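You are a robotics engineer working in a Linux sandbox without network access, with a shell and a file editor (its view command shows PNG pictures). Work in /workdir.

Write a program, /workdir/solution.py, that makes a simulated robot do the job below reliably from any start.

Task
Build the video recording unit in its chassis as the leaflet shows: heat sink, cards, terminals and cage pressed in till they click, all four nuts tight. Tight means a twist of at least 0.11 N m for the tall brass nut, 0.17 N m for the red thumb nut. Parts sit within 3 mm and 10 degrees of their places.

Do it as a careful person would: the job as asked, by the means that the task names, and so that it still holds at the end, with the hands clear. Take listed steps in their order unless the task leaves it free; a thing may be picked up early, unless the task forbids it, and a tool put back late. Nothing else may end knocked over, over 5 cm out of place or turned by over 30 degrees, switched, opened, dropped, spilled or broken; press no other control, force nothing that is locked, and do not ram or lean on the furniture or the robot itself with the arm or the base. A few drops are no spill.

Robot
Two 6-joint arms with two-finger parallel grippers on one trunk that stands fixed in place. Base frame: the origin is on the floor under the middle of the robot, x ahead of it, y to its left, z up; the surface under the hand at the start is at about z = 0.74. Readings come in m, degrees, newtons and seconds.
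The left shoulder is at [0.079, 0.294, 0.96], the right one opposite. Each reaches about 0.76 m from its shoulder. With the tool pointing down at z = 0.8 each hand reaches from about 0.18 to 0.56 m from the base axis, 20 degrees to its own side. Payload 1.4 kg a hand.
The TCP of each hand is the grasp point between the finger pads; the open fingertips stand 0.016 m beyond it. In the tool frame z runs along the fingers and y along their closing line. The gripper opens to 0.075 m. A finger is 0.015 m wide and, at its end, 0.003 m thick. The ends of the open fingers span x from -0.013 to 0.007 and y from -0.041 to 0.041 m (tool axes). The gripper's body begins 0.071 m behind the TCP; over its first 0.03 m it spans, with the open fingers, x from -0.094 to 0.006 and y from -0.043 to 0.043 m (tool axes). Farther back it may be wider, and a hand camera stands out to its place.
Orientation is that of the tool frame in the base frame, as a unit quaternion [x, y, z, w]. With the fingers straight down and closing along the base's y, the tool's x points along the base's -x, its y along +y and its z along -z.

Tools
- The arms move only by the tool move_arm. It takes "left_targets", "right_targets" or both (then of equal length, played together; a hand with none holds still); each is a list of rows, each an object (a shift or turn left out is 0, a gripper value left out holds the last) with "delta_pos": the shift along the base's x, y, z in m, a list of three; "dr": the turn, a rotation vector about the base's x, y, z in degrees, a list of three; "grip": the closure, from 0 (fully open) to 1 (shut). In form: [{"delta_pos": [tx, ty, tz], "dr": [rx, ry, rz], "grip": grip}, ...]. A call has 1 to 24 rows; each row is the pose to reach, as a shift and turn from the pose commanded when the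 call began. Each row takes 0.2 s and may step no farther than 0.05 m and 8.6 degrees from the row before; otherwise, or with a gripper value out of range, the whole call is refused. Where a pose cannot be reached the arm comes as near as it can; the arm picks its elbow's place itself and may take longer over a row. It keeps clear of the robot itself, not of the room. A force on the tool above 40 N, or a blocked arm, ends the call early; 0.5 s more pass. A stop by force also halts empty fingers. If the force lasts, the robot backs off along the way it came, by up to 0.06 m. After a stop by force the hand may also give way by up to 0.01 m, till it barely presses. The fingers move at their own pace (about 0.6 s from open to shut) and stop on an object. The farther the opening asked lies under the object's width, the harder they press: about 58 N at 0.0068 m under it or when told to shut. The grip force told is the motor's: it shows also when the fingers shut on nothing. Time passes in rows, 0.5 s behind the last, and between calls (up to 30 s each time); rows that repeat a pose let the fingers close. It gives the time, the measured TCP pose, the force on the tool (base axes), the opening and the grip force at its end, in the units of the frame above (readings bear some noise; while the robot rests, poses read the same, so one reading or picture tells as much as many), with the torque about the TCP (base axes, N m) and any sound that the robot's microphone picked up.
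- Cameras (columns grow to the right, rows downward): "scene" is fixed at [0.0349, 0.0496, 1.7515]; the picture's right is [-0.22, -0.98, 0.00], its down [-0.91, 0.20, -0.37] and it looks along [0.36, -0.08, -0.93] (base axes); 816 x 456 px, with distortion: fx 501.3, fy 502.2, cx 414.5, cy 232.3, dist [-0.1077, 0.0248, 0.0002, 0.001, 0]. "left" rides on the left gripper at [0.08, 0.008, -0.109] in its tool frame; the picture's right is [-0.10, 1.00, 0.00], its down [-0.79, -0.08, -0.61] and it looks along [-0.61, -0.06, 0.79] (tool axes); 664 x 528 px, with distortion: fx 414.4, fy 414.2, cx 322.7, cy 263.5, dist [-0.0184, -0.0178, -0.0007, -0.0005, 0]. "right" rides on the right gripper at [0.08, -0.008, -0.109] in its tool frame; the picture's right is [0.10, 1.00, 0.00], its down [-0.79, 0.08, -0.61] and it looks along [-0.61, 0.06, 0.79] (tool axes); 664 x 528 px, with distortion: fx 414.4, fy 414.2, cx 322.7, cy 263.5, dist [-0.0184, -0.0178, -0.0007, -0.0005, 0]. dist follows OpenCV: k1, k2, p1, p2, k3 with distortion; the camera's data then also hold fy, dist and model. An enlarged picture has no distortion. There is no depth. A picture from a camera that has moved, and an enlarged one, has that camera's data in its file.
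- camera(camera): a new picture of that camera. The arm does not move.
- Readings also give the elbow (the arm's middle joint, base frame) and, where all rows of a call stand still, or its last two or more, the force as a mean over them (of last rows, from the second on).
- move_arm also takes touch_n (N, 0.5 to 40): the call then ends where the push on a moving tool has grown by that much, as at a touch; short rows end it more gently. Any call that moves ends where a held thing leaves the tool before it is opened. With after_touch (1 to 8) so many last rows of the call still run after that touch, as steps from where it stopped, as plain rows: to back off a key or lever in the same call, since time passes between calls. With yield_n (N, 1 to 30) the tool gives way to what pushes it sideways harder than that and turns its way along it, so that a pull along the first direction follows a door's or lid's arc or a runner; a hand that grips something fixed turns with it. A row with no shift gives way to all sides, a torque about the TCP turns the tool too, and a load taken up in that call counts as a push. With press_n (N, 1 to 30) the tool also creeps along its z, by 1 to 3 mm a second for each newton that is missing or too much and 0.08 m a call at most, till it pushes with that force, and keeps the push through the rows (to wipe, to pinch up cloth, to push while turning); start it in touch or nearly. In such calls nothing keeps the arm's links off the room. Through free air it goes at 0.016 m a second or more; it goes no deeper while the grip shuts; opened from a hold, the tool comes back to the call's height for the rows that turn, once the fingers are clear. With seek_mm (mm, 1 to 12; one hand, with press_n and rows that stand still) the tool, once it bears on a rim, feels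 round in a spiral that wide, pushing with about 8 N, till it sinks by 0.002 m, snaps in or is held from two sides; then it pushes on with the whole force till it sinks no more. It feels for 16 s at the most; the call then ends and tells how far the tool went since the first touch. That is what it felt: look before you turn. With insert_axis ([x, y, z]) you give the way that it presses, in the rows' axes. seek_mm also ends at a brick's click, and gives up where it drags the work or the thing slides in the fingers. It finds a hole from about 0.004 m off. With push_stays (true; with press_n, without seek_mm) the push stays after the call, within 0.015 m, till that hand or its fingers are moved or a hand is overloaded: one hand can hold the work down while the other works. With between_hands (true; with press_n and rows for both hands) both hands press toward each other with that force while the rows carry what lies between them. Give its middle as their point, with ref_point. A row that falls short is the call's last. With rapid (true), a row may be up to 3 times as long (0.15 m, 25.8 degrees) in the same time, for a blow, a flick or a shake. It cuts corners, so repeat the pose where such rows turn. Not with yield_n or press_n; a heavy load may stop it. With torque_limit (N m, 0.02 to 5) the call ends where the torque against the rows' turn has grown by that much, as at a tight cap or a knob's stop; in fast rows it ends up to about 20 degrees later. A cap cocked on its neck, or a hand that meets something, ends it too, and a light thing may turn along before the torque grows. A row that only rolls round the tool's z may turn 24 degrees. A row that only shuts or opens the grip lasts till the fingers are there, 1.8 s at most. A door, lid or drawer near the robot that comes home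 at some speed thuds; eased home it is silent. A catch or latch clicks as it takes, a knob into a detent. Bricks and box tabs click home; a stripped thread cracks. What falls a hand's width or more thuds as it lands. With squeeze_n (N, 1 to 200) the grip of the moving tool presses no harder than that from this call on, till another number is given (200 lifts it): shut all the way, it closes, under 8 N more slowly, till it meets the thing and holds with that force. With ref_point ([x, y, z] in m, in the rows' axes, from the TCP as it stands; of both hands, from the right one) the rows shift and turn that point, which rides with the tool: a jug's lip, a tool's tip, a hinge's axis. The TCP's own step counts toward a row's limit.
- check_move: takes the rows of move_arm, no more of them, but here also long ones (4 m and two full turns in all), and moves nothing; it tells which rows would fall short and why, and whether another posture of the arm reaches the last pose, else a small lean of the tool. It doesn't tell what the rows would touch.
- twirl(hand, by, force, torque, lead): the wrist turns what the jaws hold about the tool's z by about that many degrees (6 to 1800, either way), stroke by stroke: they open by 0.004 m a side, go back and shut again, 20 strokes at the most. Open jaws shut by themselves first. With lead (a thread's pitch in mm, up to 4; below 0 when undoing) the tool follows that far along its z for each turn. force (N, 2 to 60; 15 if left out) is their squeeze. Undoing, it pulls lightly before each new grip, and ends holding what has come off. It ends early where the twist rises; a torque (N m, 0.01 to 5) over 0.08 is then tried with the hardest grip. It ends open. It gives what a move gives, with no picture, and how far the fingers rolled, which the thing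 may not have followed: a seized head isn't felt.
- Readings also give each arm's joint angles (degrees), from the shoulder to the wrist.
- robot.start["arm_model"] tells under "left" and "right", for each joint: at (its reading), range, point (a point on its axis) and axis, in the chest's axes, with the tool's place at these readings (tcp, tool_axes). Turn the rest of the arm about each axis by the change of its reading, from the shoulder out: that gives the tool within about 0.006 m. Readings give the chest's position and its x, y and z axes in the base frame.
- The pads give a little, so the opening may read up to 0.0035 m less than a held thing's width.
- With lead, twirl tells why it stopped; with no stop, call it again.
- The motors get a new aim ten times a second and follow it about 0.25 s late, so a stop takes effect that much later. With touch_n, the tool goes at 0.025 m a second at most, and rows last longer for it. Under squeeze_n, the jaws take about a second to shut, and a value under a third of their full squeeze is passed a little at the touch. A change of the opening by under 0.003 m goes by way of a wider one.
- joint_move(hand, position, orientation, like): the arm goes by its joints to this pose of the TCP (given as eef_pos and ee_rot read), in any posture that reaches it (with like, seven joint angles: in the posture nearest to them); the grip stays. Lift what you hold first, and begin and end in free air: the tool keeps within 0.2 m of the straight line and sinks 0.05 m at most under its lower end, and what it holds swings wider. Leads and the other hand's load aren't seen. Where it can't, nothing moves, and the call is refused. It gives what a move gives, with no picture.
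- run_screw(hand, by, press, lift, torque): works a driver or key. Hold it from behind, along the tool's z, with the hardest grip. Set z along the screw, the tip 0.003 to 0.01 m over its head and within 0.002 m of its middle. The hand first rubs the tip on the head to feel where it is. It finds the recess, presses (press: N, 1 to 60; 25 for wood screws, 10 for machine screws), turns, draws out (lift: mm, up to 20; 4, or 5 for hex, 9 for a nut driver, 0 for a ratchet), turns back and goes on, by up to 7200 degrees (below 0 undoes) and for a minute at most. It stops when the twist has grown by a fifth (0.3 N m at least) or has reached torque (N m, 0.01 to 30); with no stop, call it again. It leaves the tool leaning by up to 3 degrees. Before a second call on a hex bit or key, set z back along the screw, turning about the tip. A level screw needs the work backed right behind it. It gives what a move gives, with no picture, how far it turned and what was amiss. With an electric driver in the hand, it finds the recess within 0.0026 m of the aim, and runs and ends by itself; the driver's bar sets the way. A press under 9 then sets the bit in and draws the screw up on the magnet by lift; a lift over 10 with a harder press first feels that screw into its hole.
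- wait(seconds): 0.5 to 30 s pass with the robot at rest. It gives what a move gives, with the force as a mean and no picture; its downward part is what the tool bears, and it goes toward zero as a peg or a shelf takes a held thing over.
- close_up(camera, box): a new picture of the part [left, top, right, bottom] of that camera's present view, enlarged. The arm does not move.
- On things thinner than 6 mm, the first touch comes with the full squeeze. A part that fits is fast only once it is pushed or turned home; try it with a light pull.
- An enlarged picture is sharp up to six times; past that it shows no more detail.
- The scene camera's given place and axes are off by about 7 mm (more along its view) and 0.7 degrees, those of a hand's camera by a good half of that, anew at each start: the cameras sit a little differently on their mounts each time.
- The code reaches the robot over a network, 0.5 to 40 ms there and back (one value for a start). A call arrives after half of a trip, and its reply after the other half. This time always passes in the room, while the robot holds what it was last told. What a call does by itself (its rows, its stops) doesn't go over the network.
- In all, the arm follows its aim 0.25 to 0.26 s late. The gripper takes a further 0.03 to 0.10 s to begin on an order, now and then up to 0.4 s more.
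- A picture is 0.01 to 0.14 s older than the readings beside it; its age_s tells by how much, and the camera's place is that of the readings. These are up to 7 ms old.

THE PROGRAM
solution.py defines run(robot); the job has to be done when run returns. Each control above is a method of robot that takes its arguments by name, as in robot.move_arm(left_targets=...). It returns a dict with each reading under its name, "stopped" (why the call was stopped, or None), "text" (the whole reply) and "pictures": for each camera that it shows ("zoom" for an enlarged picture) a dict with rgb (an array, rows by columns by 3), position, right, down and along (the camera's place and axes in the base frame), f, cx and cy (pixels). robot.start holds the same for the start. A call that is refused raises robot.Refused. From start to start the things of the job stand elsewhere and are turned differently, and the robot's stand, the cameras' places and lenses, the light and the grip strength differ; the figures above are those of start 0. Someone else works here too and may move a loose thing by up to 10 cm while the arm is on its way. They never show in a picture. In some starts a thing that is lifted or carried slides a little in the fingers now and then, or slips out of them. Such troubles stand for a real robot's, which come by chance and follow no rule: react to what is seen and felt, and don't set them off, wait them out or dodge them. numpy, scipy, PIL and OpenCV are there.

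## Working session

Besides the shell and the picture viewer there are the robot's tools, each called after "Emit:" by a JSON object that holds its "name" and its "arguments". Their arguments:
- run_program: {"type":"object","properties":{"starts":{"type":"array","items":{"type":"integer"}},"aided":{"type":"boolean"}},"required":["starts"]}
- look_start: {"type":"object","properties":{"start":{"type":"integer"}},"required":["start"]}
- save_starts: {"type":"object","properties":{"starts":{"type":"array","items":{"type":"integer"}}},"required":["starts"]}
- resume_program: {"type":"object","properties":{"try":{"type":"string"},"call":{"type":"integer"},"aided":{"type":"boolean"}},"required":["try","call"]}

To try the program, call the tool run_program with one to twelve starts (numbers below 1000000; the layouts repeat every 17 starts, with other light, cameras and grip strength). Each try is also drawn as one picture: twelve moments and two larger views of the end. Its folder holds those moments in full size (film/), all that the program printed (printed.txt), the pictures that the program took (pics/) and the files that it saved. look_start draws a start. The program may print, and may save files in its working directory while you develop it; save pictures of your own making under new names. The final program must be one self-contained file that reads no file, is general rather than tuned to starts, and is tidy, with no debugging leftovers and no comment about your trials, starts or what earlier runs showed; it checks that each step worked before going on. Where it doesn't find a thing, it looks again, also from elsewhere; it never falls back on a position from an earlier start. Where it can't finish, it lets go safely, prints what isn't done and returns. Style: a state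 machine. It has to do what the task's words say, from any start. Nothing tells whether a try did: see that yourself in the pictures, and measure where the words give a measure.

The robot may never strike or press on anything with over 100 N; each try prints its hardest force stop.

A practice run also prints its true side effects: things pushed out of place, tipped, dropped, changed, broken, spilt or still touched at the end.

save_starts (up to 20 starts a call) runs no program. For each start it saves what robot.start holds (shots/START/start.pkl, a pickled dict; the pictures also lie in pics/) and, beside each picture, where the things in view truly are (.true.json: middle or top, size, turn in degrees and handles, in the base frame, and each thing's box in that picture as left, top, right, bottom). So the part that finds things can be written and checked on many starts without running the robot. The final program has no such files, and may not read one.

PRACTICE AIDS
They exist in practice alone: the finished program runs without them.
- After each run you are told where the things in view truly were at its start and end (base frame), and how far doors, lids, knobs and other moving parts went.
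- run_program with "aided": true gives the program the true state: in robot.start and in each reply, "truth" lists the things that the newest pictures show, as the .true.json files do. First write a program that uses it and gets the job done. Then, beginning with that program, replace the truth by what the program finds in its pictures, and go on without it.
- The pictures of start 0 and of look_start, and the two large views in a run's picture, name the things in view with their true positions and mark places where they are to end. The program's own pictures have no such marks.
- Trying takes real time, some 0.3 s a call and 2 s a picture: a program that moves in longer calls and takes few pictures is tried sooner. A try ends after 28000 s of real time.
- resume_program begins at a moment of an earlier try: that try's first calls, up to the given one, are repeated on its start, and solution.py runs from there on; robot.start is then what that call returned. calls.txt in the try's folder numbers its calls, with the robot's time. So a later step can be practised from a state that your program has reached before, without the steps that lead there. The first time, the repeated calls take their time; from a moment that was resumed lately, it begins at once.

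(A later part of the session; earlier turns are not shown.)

```bash
cd /workdir; cat src/l_hands.py src/g_motion.py
```

```text
# ------------------------------------------------------------------------------------------- taking and putting

SQUEEZE, EMPTY = 50.0, 0.6


def within_reach(arm, T, point=(0, 0, 0)):
    """The tool pose, leant about a point of the tool as little as the arm needs to take it."""
    waist = np.radians(arm.readings(T)[0])
    poses = np.array([turned(T, sign * a * at(np.sin(waist), -np.cos(waist), 0), apply(T, point))
                      for a in np.arange(0, 25, 0.5) for sign in (1, -1)])
    spare = np.minimum(arm.reach(poses), LEEWAY / 2)
    return poses[spare.argmax()]


def above(arm, relief, T, least, shell, room):
    """The lowest tool pose, at least so high above T, at which a shell has that much room."""
    for height in np.arange(least, 160, 4):
        lifted = within_reach(arm, shifted(T, height * Z))
        if relief.room(lifted[None], shell)[0] > room:
            break
    return lifted


def widest_gap(arm, relief, T, width, most):
    """How far each finger can stand off a part without coming near other things."""
    gaps = np.arange(1.0, min(most, (WIDEST - width) / 2) + 0.1, 0.5)
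    rooms = np.array([relief.room(T[None], hand_shell(arm.side, width + 2 * g))[0] for g in gaps])
    return gaps[np.argmax(np.minimum(gaps, rooms + 0.5) + 0.01 * gaps)]


def way_down(arm, relief, T, height):
    """The sideways shift that leaves the hand and its load the most room as they come down to a height over T."""
    shifts = np.array([0 * X] + [r * spin(a * Z) @ X for r in (4, 8) for a in range(0, 360, 45)])
    rooms = [relief.room(np.array([shifted(T, shift + h * Z) for h in np.arange(height, height + 90, 12)]), arm.shell()).min()
             for shift in shifts]
    return shifts[np.argmax(np.minimum(rooms, 6) - 0.1 * np.linalg.norm(shifts, axis=1))]


def feasible(arm, relief, T, width):
    """Whether the arm can take a tool pose with the fingers that far apart."""
    return arm.reach(T[None])[0] > 0.5 and relief.room(T[None], hand_shell(arm.side, width) * np.float32([1, 1, 1, 0]))[0] > -0.3


def rise(arm, height):
    arm.settle(within_reach(arm, shifted(arm.T, height * Z)), 5, 2)


def look_at(bench, arm, thing):
    """A picture enlarged to the place where a part was last known to lie."""
    return bench.look(arm, around(thing.middle, 1.4 * thing.model.radius + 5))[0]


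def descend(arm, tool, height):
    """Comes straight down to a tool pose from that high above it."""
    arm.settle(within_reach(arm, shifted(tool, height * Z)))
    arm.glide([tool], 5.0)
    for _ in range(2):
        if arm.miss(tool)[2] > -3.5 and np.abs(arm.miss(tool)).max() > 1.3:
            arm.glide([tool])
    debug(f"  at grip: miss {arm.miss(tool).round(1)} {gap(tool, arm.T)[1]:.1f} force {arm.force}")  #d
    if np.abs(arm.miss(tool)).max() > 3:
        raise Trouble("the fingers did not get round the part")


def shut_on(arm, width):
    return max(width - 4, 0.25 * width) < arm.width < width + 2.5


def take(bench, arm, thing, move):
    """From above the part: goes down round it, shuts the fingers and lifts it."""
    tool, model = move.start @ move.pick, thing.model
    arm.opening = move.width + 2 * widest_gap(arm, bench.relief(thing), tool, move.width, 6)
    tips = apply(tool, [(x, 0, FINGER[0][0]) for x in (FINGER[0][1], FINGER_FRONT)])[:, 2].min()
    descend(arm, tool, apply(move.start, model.corners)[:, 2].max() + 6 - tips)
    x, _, z, _, turn, _ = difference(inv(move.start @ move.grip) @ arm.T, HERE)
    arm.close(SQUEEZE)
    debug(f"  closed: width {arm.width:.1f} of {move.width:.1f} squeeze {arm.squeeze} miss {arm.miss(tool).round(1)}")  #d
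    askew = angle(move.pick[:3, 1], move.grip[:3, 1])
    if not shut_on(arm, move.width + 0.2 * askew):
        raise Trouble(f"the fingers did not close on the {thing.kind}")
    bench.things.remove(thing)
    arm.load = Thing(thing.kind, inv(move.grip @ pose((x, 0, z), spin(turn * Y))))
    arm.anchor = arm.load.T
    rise(arm, 22 + 0.017 * askew * model.radius)


def look_at_load(bench, arm):
    """Learns from one pair of pictures where the arm is and how the part sits in its fingers.
    Tells whether the part has slid from where the fingers took it."""
    load, model, T = arm.load, arm.load.model, arm.T
    if arm.width < EMPTY:
        raise Trouble(f"the {load.kind} has slipped out")
    view, _ = bench.look(arm, around(apply(T, load.middle), 1.3 * model.radius + 14))
    covers = arm.cover()[:1] + bench.covers(view.T[:3, 3], apply(T, load.middle), model.radius + 10)
    view.T, covers = arm.mount, [(other, inv(arm.T) @ where) for other, where in covers]
    blurs, tcp = (1.2, 0.8, 0.5, 0.3, max(0.22, model.radius / 300)), np.zeros(3)
    found = fit(model, [view], load.T, trust((1.2, 0.3, 1.2), (1.5, 2.5, 1.5)), blurs, covers, tcp, arm.anchor)
    starts = slide(model, view, [turned(load.T, a * Y, tcp) for a in range(-30, 31, 6)], 14, 0.7, covers)[:3]
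    other = max([found] + [fit(model, [view], start, trust((5, 0.4, 5), (1.5, 12, 1.5)), blurs, covers, tcp, arm.anchor)
                           for _, start in starts], key=lambda f: f.score)
    slid = other.score > found.score + 0.06 and evidence(model, other, view, covers) > 1.15 * evidence(model, found, view, covers)
    debug(f"  held {found.score:.2f}/{other.score:.2f} e{evidence(model, found, view, covers):.0f}/{evidence(model, other, view, covers):.0f} from anchor {difference((other if slid else found).T @ inv(arm.anchor), HERE).round(1)}", "SLID" * slid)  #d
    load.T = other.T if slid else found.T
    arm.anchor = load.T if slid else arm.anchor
    snap(f"held {found.score:.2f}/{other.score:.2f}", view, [(model, load.T), (bench.unit(), inv(arm.T))], covers + [(model, load.T)])  #d
    return slid


def foot_of(arm):
    """The point of the tool's frame that is level with the load's lowest point and under its middle."""
    held, model = arm.T @ arm.load.T, arm.load.model
    return apply(inv(arm.T), [*apply(held, model.middle)[:2], apply(held, model.corners)[:, 2].min()])


def hold_at(arm, goal, height=0.0):
    """The tool pose that holds the load so far above a pose."""
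    return shifted(like(arm.load.kind, goal, arm.T @ arm.load.T), height * Z) @ inv(arm.load.T)


def load_offset(arm, goal):
    """The shift and turn by which the load is off a pose."""
    held = arm.T @ arm.load.T
    return difference(held, like(arm.load.kind, goal, held))


def push(arm, T, force, slant=0.0):
    """Presses the load down with a force, slanted by a share of the hand's lean, while the tool keeps to T."""
    foot = foot_of(arm)
    done = arm.steer([arm.posture(T, force * unit(slant * T[:3, 2] - (1 - slant) * Z), foot)], 0, 0)
    debug(f"   push {force:.0f}: off {(-arm.miss(T, foot)).round(1)} turn {difference(arm.T, T)[3:].round(1)} F {arm.force} w {arm.width:.1f} {arm.heard}")  #d
    return done


def wiggle(arm, T, force, sideways):
    """Rubs the load round a pose under a light push, so that it finds its way in."""
    foot = foot_of(arm)
    pulls = [spin(a * Z) @ X * sideways * min(a / 360, (1080 - a) / 120, 1) for a in range(60, 1081, 60)]
    arm.steer([arm.posture(T, pull - force * Z, foot) for pull in pulls], 0)
    debug(f"   wiggle: off {(-arm.miss(T, foot)).round(1)} turn {difference(arm.T, T)[3:].round(1)} {arm.heard}")  #d


def withdraw(bench, arm):
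    """Rises clear with empty fingers and opens them."""
    arm.unload()
    arm.settle(above(arm, bench.relief(), arm.T, 20, hand_shell(arm.side, WIDEST), 3), 5, 2)
    arm.open(WIDEST)


def part_fingers(bench, arm, but=None):
    """Stops pressing and opens the fingers as far as there is room."""
    arm.steer([arm.q], 0)
    width = arm.width + 1.2
    arm.open(width + 2 * widest_gap(arm, bench.relief(but), arm.T, width, 5))


def let_go(bench, arm):
    """Opens the fingers. Gives the part as it should now lie."""
    thing = Thing(arm.load.kind, arm.T @ arm.load.T)
    arm.unload()
    part_fingers(bench, arm)
    bench.things.append(thing)
    return thing

# ------------------------------------------------------------------------------------------------------ motion

PARK = np.array([45.0, -5, 95, 75, 0, 0])
TRANSIT_ROOM, LEEWAY, SMALL_PARTS_TOP = 11.0, 2.5, 40.0


def raised(side, q, height):
    """The posture that holds the tool so much higher, or as near to that as the joints allow."""
    if height <= 0:
        return q
    q = bent(joints(side, shifted(chain(side, q)[0], height * Z)), JOINT_LOW[2] + LEEWAY)
    return np.clip(q, JOINT_LOW + LEEWAY, JOINT_HIGH - LEEWAY)


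def passage(arm, relief, shell, a, b, floor):
    """The least room that the hand has on the straight way between two postures, also over a level floor."""
    count = int(np.abs((b - a) * (1, 1, 0.7, 0.5, 0.4, 0.3)).sum() / 1.6) + 2
    trunk = trunk_room(arm.side, np.linspace(a, b, count))
    if trunk.min() < min(arm.wary + 2, trunk[0] - 0.5, trunk[-1] - 0.5):
        return -np.inf
    poses = np.array([arm.local @ arm.calibration.tool(q) for q in np.linspace(a, b, count)])
    return min(relief.room(poses, shell).min(), (poses[:, 2, :3] @ shell[:, :3].T + poses[:, 2, 3:]).min() - floor)


def route(arm, relief, goal):
    """Postures that lead to the goal: up, across and down, as low as there is room."""
    shell, ends = arm.shell(), (arm.q, goal)
    poses = np.array([arm.local @ arm.calibration.tool(q) for q in ends])
    tight = np.minimum(relief.room(poses, shell), 2) - 2.5
    floor = SMALL_PARTS_TOP if np.linalg.norm(poses[0, :2, 3] - poses[1, :2, 3]) > 70 else -np.inf
    inner = [np.r_[q[0] * share + PARK[0] * SIDES[arm.side] * (1 - share), PARK[1:4], q[4:] * share]
             for share in (1, 0.6) for q in [(arm.q + goal) / 2]]
    for middle, level in itertools.product([None] + inner, (-np.inf, 50, 75, 100, 125, 150, 175, 210, 250)):
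        up, down = ([raised(arm.side, q, h) for h in np.linspace(0, lift, 2 + int(lift // 70))] if lift > 0 else [q]
                    for q, lift in zip(ends, np.maximum(level - poses[:, 2, 3], 0)))
        across = [up[-1], down[-1]] if middle is None else [up[-1], middle, down[-1]]
        legs = [(across, TRANSIT_ROOM, floor), (up, tight[0], -np.inf), (down, tight[1], -np.inf)]
        if all(passage(arm, relief, shell, a, b, low) >= least for leg, least, low in legs for a, b in zip(leg, leg[1:])):
            return [leg for leg in (up[1:], across[1:], down[-2::-1]) if leg]
    raise Trouble("no free way for the arm")


def travel(arm, relief, goal):
    """Takes the arm to a posture or a world pose."""
    goal = goal if goal.ndim == 1 else bent(arm.readings(goal), STRAIGHTEST)
    if np.abs(goal - arm.q).max() > 0.8 and not arm.follow(route(arm, relief, goal)):
        raise Trouble("the arm was stopped on its way")


def vantages(arm, targets, distances, rng, slant=45):
    """Tool poses that the arm can take and from which its camera sees a target just past the fingertips."""
    count = len(targets)
    sight = arm.mount[:3, :3] @ unit([0, -0.22, 1])
    facing = np.degrees(np.arctan2(*(targets[:, :2] + KIT_NEAR[:2] - SHOULDER[:2] * (1, SIDES[arm.side])).T[::-1]))
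    R = (Rotation.from_rotvec(np.outer(facing + rng.uniform(-120, 120, count), Z), degrees=True)
         * Rotation.from_rotvec(np.outer(angle(sight, Z) - rng.uniform(0, slant, count), Y), degrees=True)
         * Rotation.from_matrix(DOWN)
         * Rotation.from_rotvec(np.outer(rng.uniform(-50, 50, count), sight), degrees=True)).as_matrix()
    poses = np.tile(HERE, (count, 1, 1))
    poses[:, :3, :3] = R
    poses[:, :3, 3] = targets - R @ arm.mount[:3, 3] - rng.uniform(*distances, (count, 1)) * (R @ sight)
    return poses[arm.reach(poses) > 2 * LEEWAY]


@functools.lru_cache(16)
def open_sky(side, width):
    """Which directions (every fourth pixel) the hand leaves free for its camera, with a margin."""
    eye = at(80, 8 * SIDES[side], -109)
    R = spin(5.7 * SIDES[side] * Z) @ spin(-37.6 * Y) @ spin(90 * Z)
    pixels = np.stack(np.meshgrid(*(np.arange(2, n, 4) for n in HAND_SIZE)), -1)
    rays = np.dstack([(pixels - HAND_CENTRE) / HAND_FOCUS, np.ones(pixels.shape[:2])]) @ R.T
    return ~hand_cover(width).hides(eye, eye + 300 * rays.reshape(-1, 3), 3.0).reshape(pixels.shape[:2])


def in_picture(arm, poses, points):
    """For each tool pose and each point: whether the hand's camera sees it past the fingers."""
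    camera = poses @ arm.told_mount
    q = (points - camera[:, None, :3, 3]) @ camera[:, :3, :3]
    pixels = HAND_CENTRE + HAND_FOCUS * q[..., :2] / np.maximum(q[..., 2:], 1)
    inside = ((pixels > 20) & (pixels < HAND_SIZE - 20)).all(-1)
    u, v = np.moveaxis(np.clip(pixels, 0, HAND_SIZE - 1).astype(int) // 4, -1, 0)
    return inside & open_sky(arm.side, round(arm.width))[v, u]
```

```bash
cd /workdir; cat src/p_job.py
```

```text
# ------------------------------------------------------------------------------------------------ state machine

class Seat:
    """Where a part belongs and how it is made fast. It enters at the height of the mouth, which is depth above
    its place, and it has to come straight down through the headroom."""

    def __init__(self, kind, place, mouth, fastening=None, headroom=0):
        self.kind, self.place, self.fastening = kind, np.array(place, float), fastening
        self.depth = mouth - self.place[2]
        self.headroom = max(headroom, self.depth + 6)

    def holds(self, T, leniency=1.0):
        """Whether a part at T sits here; a nut may stand higher on its thread."""
        model, seated = MODELS[self.kind], pose(self.place)
        T = like(self.kind, T, seated)
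        off = apply(T, model.middle) - apply(seated, model.middle)
        off[2] -= np.clip(off[2], 0, THREAD * (self.fastening == "thread"))
        return np.linalg.norm(off) < leniency * (2 + model.radius / 80) and gap(T, seated)[1] < 6.5 * leniency


TOP = BOARD_Z + PCB
LEAFLET = [Seat("board", BOARD_AT, STUD_TOP), *(Seat("brass nut", (*stud, TOP), STUD_TOP, "thread") for stud in STUDS),
           Seat("coin cell", (-6, -5, TOP), 18.7), Seat("heat sink", (6, 39, 12.6), 14.6, "click"),
           Seat("power card", (20, 77, TOP), 18.6, "click"), Seat("memory card", (-28, 27, TOP), 18.7, "click"),
           *(Seat("terminal", (46, y, TOP), 17.4, "click") for y in (57, 25)),
           Seat("fan", (-48, 40, FLOOR_Z), 20), Seat("filter", (-58, 40, FLOOR_Z), 19.7),
           Seat("cage", (0, -60, FLOOR_Z), 15, "click"), *(Seat("disk", (0, y, 8.7), 28) for y in (-44, -76)),
           Seat("lid", (0, 0, LID_Z), LID_Z + POST_TOP - SHOULDER_Z, headroom=POST_TOP - LID_Z + 6),
           *(Seat("red nut", (*post, LID_Z + LID_HEIGHT), POST_TOP, "thread") for post in POSTS)]


# Where a part is aimed at in successive tries: along the camera's line of sight and across it.
DITHER = ((0, 0), (0, 0), (2, 0), (-2, 0), (3.8, 0), (-3.8, 0), (0, 1.5), (0, -1.5))


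class State(enum.Enum):
    FIND_KIT = "find_kit"
    SURVEY = "survey"
    NEXT_STEP = "next_step"
    SEARCH = "search"
    LOCATE = "locate"
    PLAN = "plan"
    APPROACH = "approach"
    GRIP = "grip"
    CARRY = "carry"
    ALIGN = "align"
    LOWER = "lower"
    PRESS = "press"
    RELEASE = "release"
    INSPECT = "inspect"
    REACH_NUT = "reach_nut"
    TURN_NUT = "turn_nut"
    TEST_NUT = "test_nut"
    RECOVER = "recover"
    GIVE_UP = "give_up"
    FINISH = "finish"
    DONE = "done"


class Progress:
    """How far one step of the leaflet has got."""

    def __init__(self):
        self.thing = self.move = self.origin = self.lost_at = self.stroke = self.free_twist = None
        self.aside, self.fast = np.zeros(3), False
        self.looks = self.plans = self.regrasps = self.troubles = self.misgrips = self.misfits = self.misfits_before = 0
        self.strokes = self.turned = self.firm = 0


class Job:
    """Each state is a method that does one step, checks it and returns the next state."""

    def __init__(self, robot):
        self.robot, self.state, self.rng = robot, State.FIND_KIT, np.random.default_rng(0)
        self.arms, self.arm, self.bench = {}, None, None
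        self.todo, self.now = list(LEAFLET), Progress()

    def step(self):
        try:
            self.state = getattr(self, self.state.value)()
        except Exception as trouble:
            print(f"Trouble in {self.state.value}: {trouble}")
            debug(f"TROUBLE in {self.state.value}: {trouble}", *[] if isinstance(trouble, Trouble) else ["CRASH", __import__("traceback").format_exc()])  #d
            self.now.troubles += 1
            self.now.misgrips += self.state is State.GRIP
            self.now.misfits += self.state in (State.LOWER, State.PRESS)
            self.state = {State.GIVE_UP: State.FINISH, State.FINISH: State.DONE}.get(self.state, State.RECOVER)

    @property
    def seat(self):
        return self.todo[0]

    @property
    def depth(self):
        """How far above the end of the move the part begins to enter its place."""
        move = self.now.move
        if move.onto == "seat":
            return self.seat.depth - (apply(move.end, MODELS[self.seat.kind].middle) - apply(move.rest, MODELS[self.seat.kind].middle))[2]
        return HOLDERS[move.onto][2] if move.onto in HOLDERS else 0

    def park(self, arm):
        travel(arm, self.bench.relief() if arm is self.arm else self.bench.fog(), PARK * (SIDES[arm.side], 1, 1, 1, 1, 1))

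    def use(self, arm):
        """Lets this arm work: the other one gets out of its way, and the first time its errors are learnt."""
        if arm is not self.arm:
            self.park(next(other for other in self.arms.values() if other is not arm))
            self.arm = arm
        if arm.mount is arm.told_mount:
            measure_mount(arm)
        for _ in range(8):
            if arm.known:
                return
            postures = [sighting[0] for sighting in arm.calibration.sightings]
            travel(arm, self.bench.fog(), chassis_vantage(arm, self.bench.fog(), postures, self.rng))
            view, score = self.bench.look(arm)
            debug(f"{arm.side} sighting {score:.2f}")  #d
            if arm.known:
                self.bench.place_trunk(arm.kit)
                self.bench.examine(arm, view)
        raise Trouble(f"the {arm.side} camera does not find the kit")

    def go_and_look(self, offer, loyalty, points=None):
        """Takes the arm with the best offer (tool pose and worth) there. Gives its picture and that worth."""
        while True:
            offers = [(*offer(arm), arm) for arm in self.arms.values()]
            T, worth, arm = max(offers, key=lambda each: each[1] * (loyalty if each[2] is self.arm else 1))
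            debug(f"search {arm.side} gains {[round(o[1]) for o in offers]} missing {[k for k in SIGNS if self.bench.missing(k)]}")  #d
            if T is None:
                raise Trouble("no place to look from")
            known = arm.known
            self.use(arm)
            if known:
                travel(arm, self.bench.fog(), T)
                return self.bench.look(arm, points)[0], max(each[1] for each in offers)

    def explore(self, interest):
        """Looks from where most of the interesting cells show. Gives how much that was worth."""
        self.now.looks += 1
        view, worth = self.go_and_look(lambda arm: self.bench.best_vantage(arm, interest, self.rng), 2.5)
        self.bench.examine(self.arm, view)
        return worth

    def lose(self, fallen_at=None):
        """The part is not where it was thought to lie, or it has fallen: it is sought round that place."""
        place = self.now.thing.middle if fallen_at is None else fallen_at
        self.bench.misses += [(self.seat.kind, place)] * (fallen_at is None)
        self.bench.forget(self.now.thing)
        self.now.thing, self.now.lost_at, self.now.looks = None, place * (1, 1, 0), 0
        self.now.troubles += 1
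        return State.SEARCH

    def find_kit(self):
        kit = find_kit(View(self.robot.start["pictures"]["scene"])).T
        self.arms = {side: Arm(self.robot, side, kit) for side in SIDES}
        self.arm, self.bench = self.arms["right"], Bench(kit)
        return State.SURVEY

    def survey(self):
        if not self.arms["left"].known:
            self.use(self.arms["left"])
        if any(map(self.bench.missing, SIGNS)) and self.now.looks < 12 and self.explore(np.ones(len(CELLS_SEARCHED))) > 25:
            return State.SURVEY
        return State.NEXT_STEP

    def next_step(self):
        self.now = Progress()
        self.bench.place_trunk(self.arm.kit)
        debug("==", *([self.seat.kind, self.seat.place] if self.todo else ["all done"]))  #d
        return State.SEARCH if self.todo else State.FINISH

    def search(self):
        now, bench, kind = self.now, self.bench, self.seat.kind
        if now.troubles > 20 or now.looks > 24:
            return State.GIVE_UP
        if bench.loose(kind):
            now.thing = next((thing for thing in bench.loose(kind) if thing.aloft and not thing.located), None)
            return State.LOCATE if now.thing else State.PLAN
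        if now.looks == 10:
            bench.misses = []
        interest = np.ones(len(CELLS_SEARCHED))
        if now.lost_at is not None:
            interest = 0.05 + 3 * np.exp(-0.5 * (np.linalg.norm(CELLS_SEARCHED - now.lost_at, axis=1) / 70) ** 2)
        if now.lost_at is None and now.looks < 6 or now.looks % 3 != 1:
            self.explore(interest)
        else:
            place = self.rng.choice(CELLS_SEARCHED) if now.lost_at is None else now.lost_at + (now.looks - 1) * self.rng.normal(0, 4, 3)
            place[2] = max(bench.base(place, 60), 0)
            now.looks += 1
            view, _ = self.go_and_look(lambda arm: bench.side_vantage(arm, place, 60, [eye for eye, _ in bench.looks], self.rng), 1.5)
            bench.examine(self.arm, view)
            if not bench.loose(kind):
                bench.rummage(self.arm, view, kind, place)
        return State.SEARCH

    def locate(self):
        """Measures a part from two sides."""
        thing, views, whites = self.now.thing, [], []
        place, radius = thing.middle, thing.model.radius
        while len(views) < 2:
            eyes = [view.T[:3, 3] for view in views]
            views.append(self.go_and_look(lambda arm: self.bench.side_vantage(arm, place, radius, eyes, self.rng), 1.5,
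                                          around(place, 1.6 * radius + 8))[0])
            whites.append(self.arm.white)
        found = self.bench.triangulate(thing, views, whites)
        debug(f"  located {found.score:.2f} c{found.colour:.2f} s{found.shown:.2f} at {found.T[:3, 3].round(1)} up {found.T[2, :3]}")  #d
        if found.score < 0.5 or found.colour < 0:
            return self.lose()
        thing.T, thing.located = found.T, True
        if self.seat.fastening != "click" and self.seat.holds(found.T, 3 if self.now.turned >= 720 else 1.15):
            return self.accept(found.T)
        return State.PLAN

    def plan(self):
        now, held = self.now, self.arm.load is not None
        prices = {side: 0.7 * (arm is not self.arm) for side, arm in self.arms.items()}
        prices.update(regrasp=REGRASP, delay=1 + 4 * now.regrasps, direct=60 * (held and now.misfits - now.misfits_before > 2))
        offers = [(*plan(self.bench, self.arms, thing, self.seat, prices, self.rng), thing)
                  for thing in ([now.thing] if now.thing else self.bench.loose(self.seat.kind))]
        cost, move, now.thing = min(offers, key=lambda offer: offer[0])
        now.plans += 1
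        if move is None and not held and not now.thing.located:
            return State.LOCATE
        if move is None and not held and now.plans < 12:
            debug("no plan, so it is something else")  #d
            return self.lose()
        if move is None or now.plans > 24:
            debug("no plan")  #d
            return State.GIVE_UP
        now.move, now.misfits_before = move, now.misfits
        debug(f"plan {cost:.1f} {move.side} w{move.width:.0f} lean {angle((move.start @ move.pick)[:3, 2], -Z):.0f}>{angle((move.end @ move.grip)[:3, 2], -Z):.0f} onto {move.onto} {now.thing.middle.round()} > {move.end[:3, 3].round()}")  #d
        return State.CARRY if held else State.APPROACH

    def approach(self):
        """Goes over the part and looks whether it still lies as planned."""
        thing, move = self.now.thing, self.now.move
        arm = self.arms[move.side]
        self.use(arm)
        arm.opening, relief = WIDEST, self.bench.relief()
        travel(arm, relief, above(arm, relief, move.start @ move.pick, 24, hand_shell(arm.side, WIDEST), 5))
        found = self.bench.identify(arm, look_at(self.bench, arm, thing), thing.kind, thing.middle, thing)
        planned = move.start
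        shift, turn = gap(like(thing.kind, found.T, planned), planned, thing.model.middle)
        debug(f"  seen {found.score:.2f} c{found.colour:.2f} s{found.shown:.2f} moved {shift:.1f} {turn:.1f}")  #d
        if found.shown < 0.3 and found.score < 0.7:
            return State.GRIP if thing.located else State.LOCATE
        if found.score < 0.52 or found.colour < 0:
            return self.lose()
        if max(shift, turn) > 12 and not convincing(found):
            return State.LOCATE
        thing.T, move.start = found.T, like(thing.kind, found.T, planned)
        fits = feasible(arm, self.bench.relief(), move.start @ move.pick, move.width + 3)
        if max(shift, turn) < 12 and fits and arm.reach((move.end @ move.grip)[None])[0] > 0.5:
            return State.GRIP
        return State.GRIP if shift < 2 and turn < 3 and self.now.plans % 3 == 0 else State.PLAN

    def grip(self):
        now = self.now
        now.origin, now.fast, now.turned = now.move.start, False, 0
        take(self.bench, self.arm, now.thing, now.move)
        return State.CARRY

    def carry(self):
        arm, relief, move = self.arm, self.bench.relief(), self.now.move
        tool = like(arm.load.kind, move.end, move.end @ move.grip @ arm.load.T) @ inv(arm.load.T)
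        self.now.aside = way_down(arm, relief, tool, self.depth + 8)
        travel(arm, relief, above(arm, relief, shifted(tool, self.now.aside), self.depth + 10, arm.shell(), 4 + 0.06 * arm.load.model.radius))
        return State.ALIGN

    def align(self):
        """Brings the part close over its place, by what the hand's camera shows of both."""
        arm, goal, height = self.arm, self.now.move.end, self.depth + 8
        for again in range(3):
            slid, tool = look_at_load(self.bench, arm), hold_at(arm, goal)
            if slid and not feasible(arm, self.bench.relief(), tool, arm.width + 1) or arm.reach(tool[None])[0] < -2 and self.now.plans % 3:
                return State.PLAN
            foot, high = foot_of(arm), load_offset(arm, goal)[2]
            start = within_reach(arm, hold_at(arm, goal, height), foot)
            if again == 2 or (np.divide(gap(start, arm.T, foot), (7, 2.5)) < 1).all():
                break
            if high > height + 12:
                arm.glide([within_reach(arm, shifted(hold_at(arm, goal, h), self.now.aside), foot) for h in (high, height)], 8, foot)
            arm.settle(start, 3, 2, foot)
        return State.LOWER

    def lower(self):
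        """Sets the part down, and rubs it round where it meets the rim of its place."""
        arm, now, depth = self.arm, self.now, self.depth
        fastening = self.seat.fastening if now.move.onto == "seat" else None
        sight = unit((arm.T @ arm.mount)[:3, 2] * (1, 1, 0) + 0.01 * X)
        goal = shifted(now.move.end, np.array([sight, np.cross(Z, sight)]).T @ DITHER[now.misfits % len(DITHER)])
        foot, bottom = foot_of(arm), THREAD * (fastening == "thread")
        arm.heard, level = "", max(depth - 6, bottom - 1, 0)
        arm.glide([within_reach(arm, hold_at(arm, goal, depth + 3), foot), hold_at(arm, goal, level)], 2.5, foot)
        debug(f"  lowered to {level:.1f}: {load_offset(arm, now.move.end).round(1)} {arm.heard}")  #d
        if now.move.onto == "ground":
            return State.RELEASE
        for again in range(2):
            if load_offset(arm, goal)[2] < depth - 3.5:
                arm.glide([hold_at(arm, goal, bottom)], 3, foot)
                level = bottom
            push(arm, hold_at(arm, goal, level), 2.5)
            if fastening == "click" and "snap" in arm.heard:
                return State.PRESS
            look_at_load(self.bench, arm)
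            high = load_offset(arm, goal)[2]
            debug(f"  seen at {load_offset(arm, now.move.end).round(1)}")  #d
            if high < (depth - 3 if fastening else max(2, 0.45 * depth * again)) or again and fastening == "click":
                return State.PRESS if fastening == "click" else State.RELEASE
            if not again:
                wiggle(arm, hold_at(arm, goal, high), 3, 2.5)
        raise Trouble(f"the {arm.load.kind} does not go in")

    def press(self):
        """Pushes harder and harder till the part clicks."""
        arm = self.arm
        tool = hold_at(arm, self.now.move.end)
        for force in range(6, 31, 3):
            if "snap" in arm.heard or not push(arm, tool, force, np.clip((force - 12) / 20, 0, 0.7)):
                break
            if np.linalg.norm(arm.miss(tool, foot_of(arm))[:2]) > 4 + force / 6:
                break
        self.now.fast = "snap" in arm.heard
        if not self.now.fast:
            raise Trouble(f"the {arm.load.kind} does not click")
        return State.RELEASE

    def release(self):
        now = self.now
        now.thing = let_go(self.bench, self.arm)
        withdraw(self.bench, self.arm)
        now.thing.T, now.thing.aloft = now.move.rest, now.move.onto == "seat"
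        now.regrasps += 1
        if now.fast:
            return self.accept(now.thing.T)
        return State.INSPECT if now.move.onto == "seat" else State.PLAN

    def inspect(self):
        """Looks whether the part sits in its place."""
        arm, thing, seat = self.arm, self.now.thing, self.seat
        play = THREAD / 2 * (seat.fastening == "thread")
        thing.T = pose(seat.place + play * Z * (not self.now.fast))
        view = look_at(self.bench, arm, thing)
        covers = arm.cover() + self.bench.covers(view.T[:3, 3], thing.middle, 1.5 * thing.model.radius, thing)
        found = fit(thing.model, [view], thing.T, trust((0.8, 0.8, 1 + play), 2), blurs_for(thing.model)[1:], covers)
        judged(thing.model, found, view, covers, arm.white)
        snap(f"seated {found.score:.2f}", view, [(thing.model, found.T), (self.bench.unit(), HERE)], covers + [(thing.model, found.T)])  #d
        debug(f"  seated {found.score:.2f} c{found.colour:.2f} s{found.shown:.2f} n{found.count} off {difference(found.T, like(thing.kind, pose(seat.place), found.T)).round(1)}")  #d
        if found.score > 0.55 and found.colour > 0 and found.shown > 0.1 and seat.holds(found.T):
            return self.accept(found.T)
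        return State.LOCATE

    def accept(self, T):
        """The part is in its place at T. A nut is done only when it is tight and has come down."""
        now, seat = self.now, self.seat
        if seat.fastening == "thread" and not (now.fast and T[2, 3] < seat.place[2] + 2.5):
            now.thing.T, now.fast, now.troubles = pose(seat.place + THREAD / 2 * Z), False, now.troubles + 1
            return State.REACH_NUT if now.troubles < 20 else State.GIVE_UP
        now.thing.T, now.thing.seated = pose(seat.place), True
        self.todo.pop(0)
        return State.NEXT_STEP

    def reach_nut(self):
        """Puts the fingers round a nut that stands on its thread, with the longest turn ahead of them."""
        now, nut = self.now, self.now.thing
        prices = {side: 0.7 * (arm is not self.arm) for side, arm in self.arms.items()}
        stroke = now.stroke = best_stroke(self.arms, self.bench.relief(nut), nut.kind, nut.T[:3, 3], prices)
        if stroke is None:
            return State.GIVE_UP
        arm, relief, middle = stroke.arm, self.bench.relief(), len(stroke.tools) // 2
        debug(f"  stroke {arm.side} {stroke.degrees} lean {angle(stroke.tools[0][:3, 2], -Z):.0f}")  #d
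        self.use(arm)
        travel(arm, relief, above(arm, relief, stroke.tools[middle], 20, hand_shell(arm.side, WIDEST), 4))
        look_at(self.bench, arm, nut)
        arm.opening = stroke.width + 2 * NUT_GAP
        descend(arm, stroke.tools[middle], 16)
        arm.glide(list(stroke.tools[middle::-1]))
        arm.close(NUT_SQUEEZE)
        twists = stroke.turn(8)
        now.free_twist, now.firm = min(np.median(twists), 0.12), 0
        debug(f"  first twists {twists.round(2)} w {arm.width:.1f} sq {arm.squeeze}")  #d
        return State.TURN_NUT

    def turn_nut(self):
        now = self.now
        now.stroke.regrip()
        twist = now.stroke.turn()[0] - now.free_twist
        now.strokes, now.turned = now.strokes + 1, now.turned + now.stroke.degrees
        debug(f"   stroke {now.turned:.0f} twist {twist:.2f} off {difference(self.arm.T, now.stroke.tools[-1]).round(1)} sq {self.arm.squeeze} {self.arm.heard}")  #d
        if now.turned > 20 * 360:
            return State.GIVE_UP
        tight = TIGHT[self.seat.kind]
        due = now.turned > FREE_TURN and (twist > tight or now.strokes % 4 == 0)
        return State.TEST_NUT if due or twist > 2 * tight or self.arm.slipped else State.TURN_NUT

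    def test_nut(self):
        """Turns in stages and reads the twist. The nut is tight when it bears enough in two turns running,
        or far more than that all through one."""
        now, tight = self.now, TIGHT[self.seat.kind]
        now.stroke.regrip()
        twists = now.stroke.turn(8) - now.free_twist
        now.turned += now.stroke.degrees
        now.firm = now.firm + 1 + (np.median(twists) > 1.5 * tight) if np.quantile(twists, 0.85) > 1.2 * tight else 0
        debug(f"  test {now.turned:.0f} twists {twists.round(2)} sq {self.arm.squeeze} {self.arm.heard}")  #d
        if now.firm < 2:
            return State.TEST_NUT if now.firm else State.TURN_NUT
        now.fast, now.stroke = True, None
        part_fingers(self.bench, self.arm, now.thing)
        withdraw(self.bench, self.arm)
        return State.INSPECT

    def recover(self):
        """Gets the hand clear after a trouble and takes the step up again where that is safe."""
        arm, now = self.arm, self.now
        if now.troubles > 20:
            return State.GIVE_UP
        if not self.arms["left"].known:
            return State.SURVEY
        if arm.load and arm.width > EMPTY:
            rise(arm, self.depth + 8)
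            return State.CARRY if now.misfits - now.misfits_before < 3 and now.troubles % 5 else State.PLAN
        dropped = arm.load and apply(arm.T, arm.load.middle)
        if arm.opening == 0 and arm.width > EMPTY:
            part_fingers(self.bench, arm, now.thing)
        withdraw(self.bench, arm)
        if dropped is not None:
            return self.lose(dropped)
        if now.stroke:
            now.stroke = None
            return State.INSPECT
        if now.thing and (now.thing.aloft or now.misgrips % 3 == 2):
            return State.LOCATE
        return State.SEARCH

    def give_up(self):
        """Puts a held part back where it was taken and gets the hand clear."""
        arm, relief = self.arm, self.bench.relief()
        debug(f"GIVE UP {self.seat.kind}")  #d
        if arm.load and arm.width > EMPTY:
            tool = self.now.origin @ inv(arm.load.T)
            travel(arm, relief, above(arm, relief, tool, 25, arm.shell(), 4))
            arm.glide([tool], 4.0)
            let_go(self.bench, arm)
        elif arm.opening == 0:
            part_fingers(self.bench, arm, self.now.thing)
        withdraw(self.bench, arm)
        return State.FINISH

    def finish(self):
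        self.park(self.arm)
        return State.DONE


def run(robot):
    np.empty(30_000_000, np.uint8)
    job = Job(robot)
    while job.state is not State.DONE:
        job.step()
    print("Not done: " + ", ".join(seat.kind for seat in job.todo) if job.todo else "The unit is built.")
```

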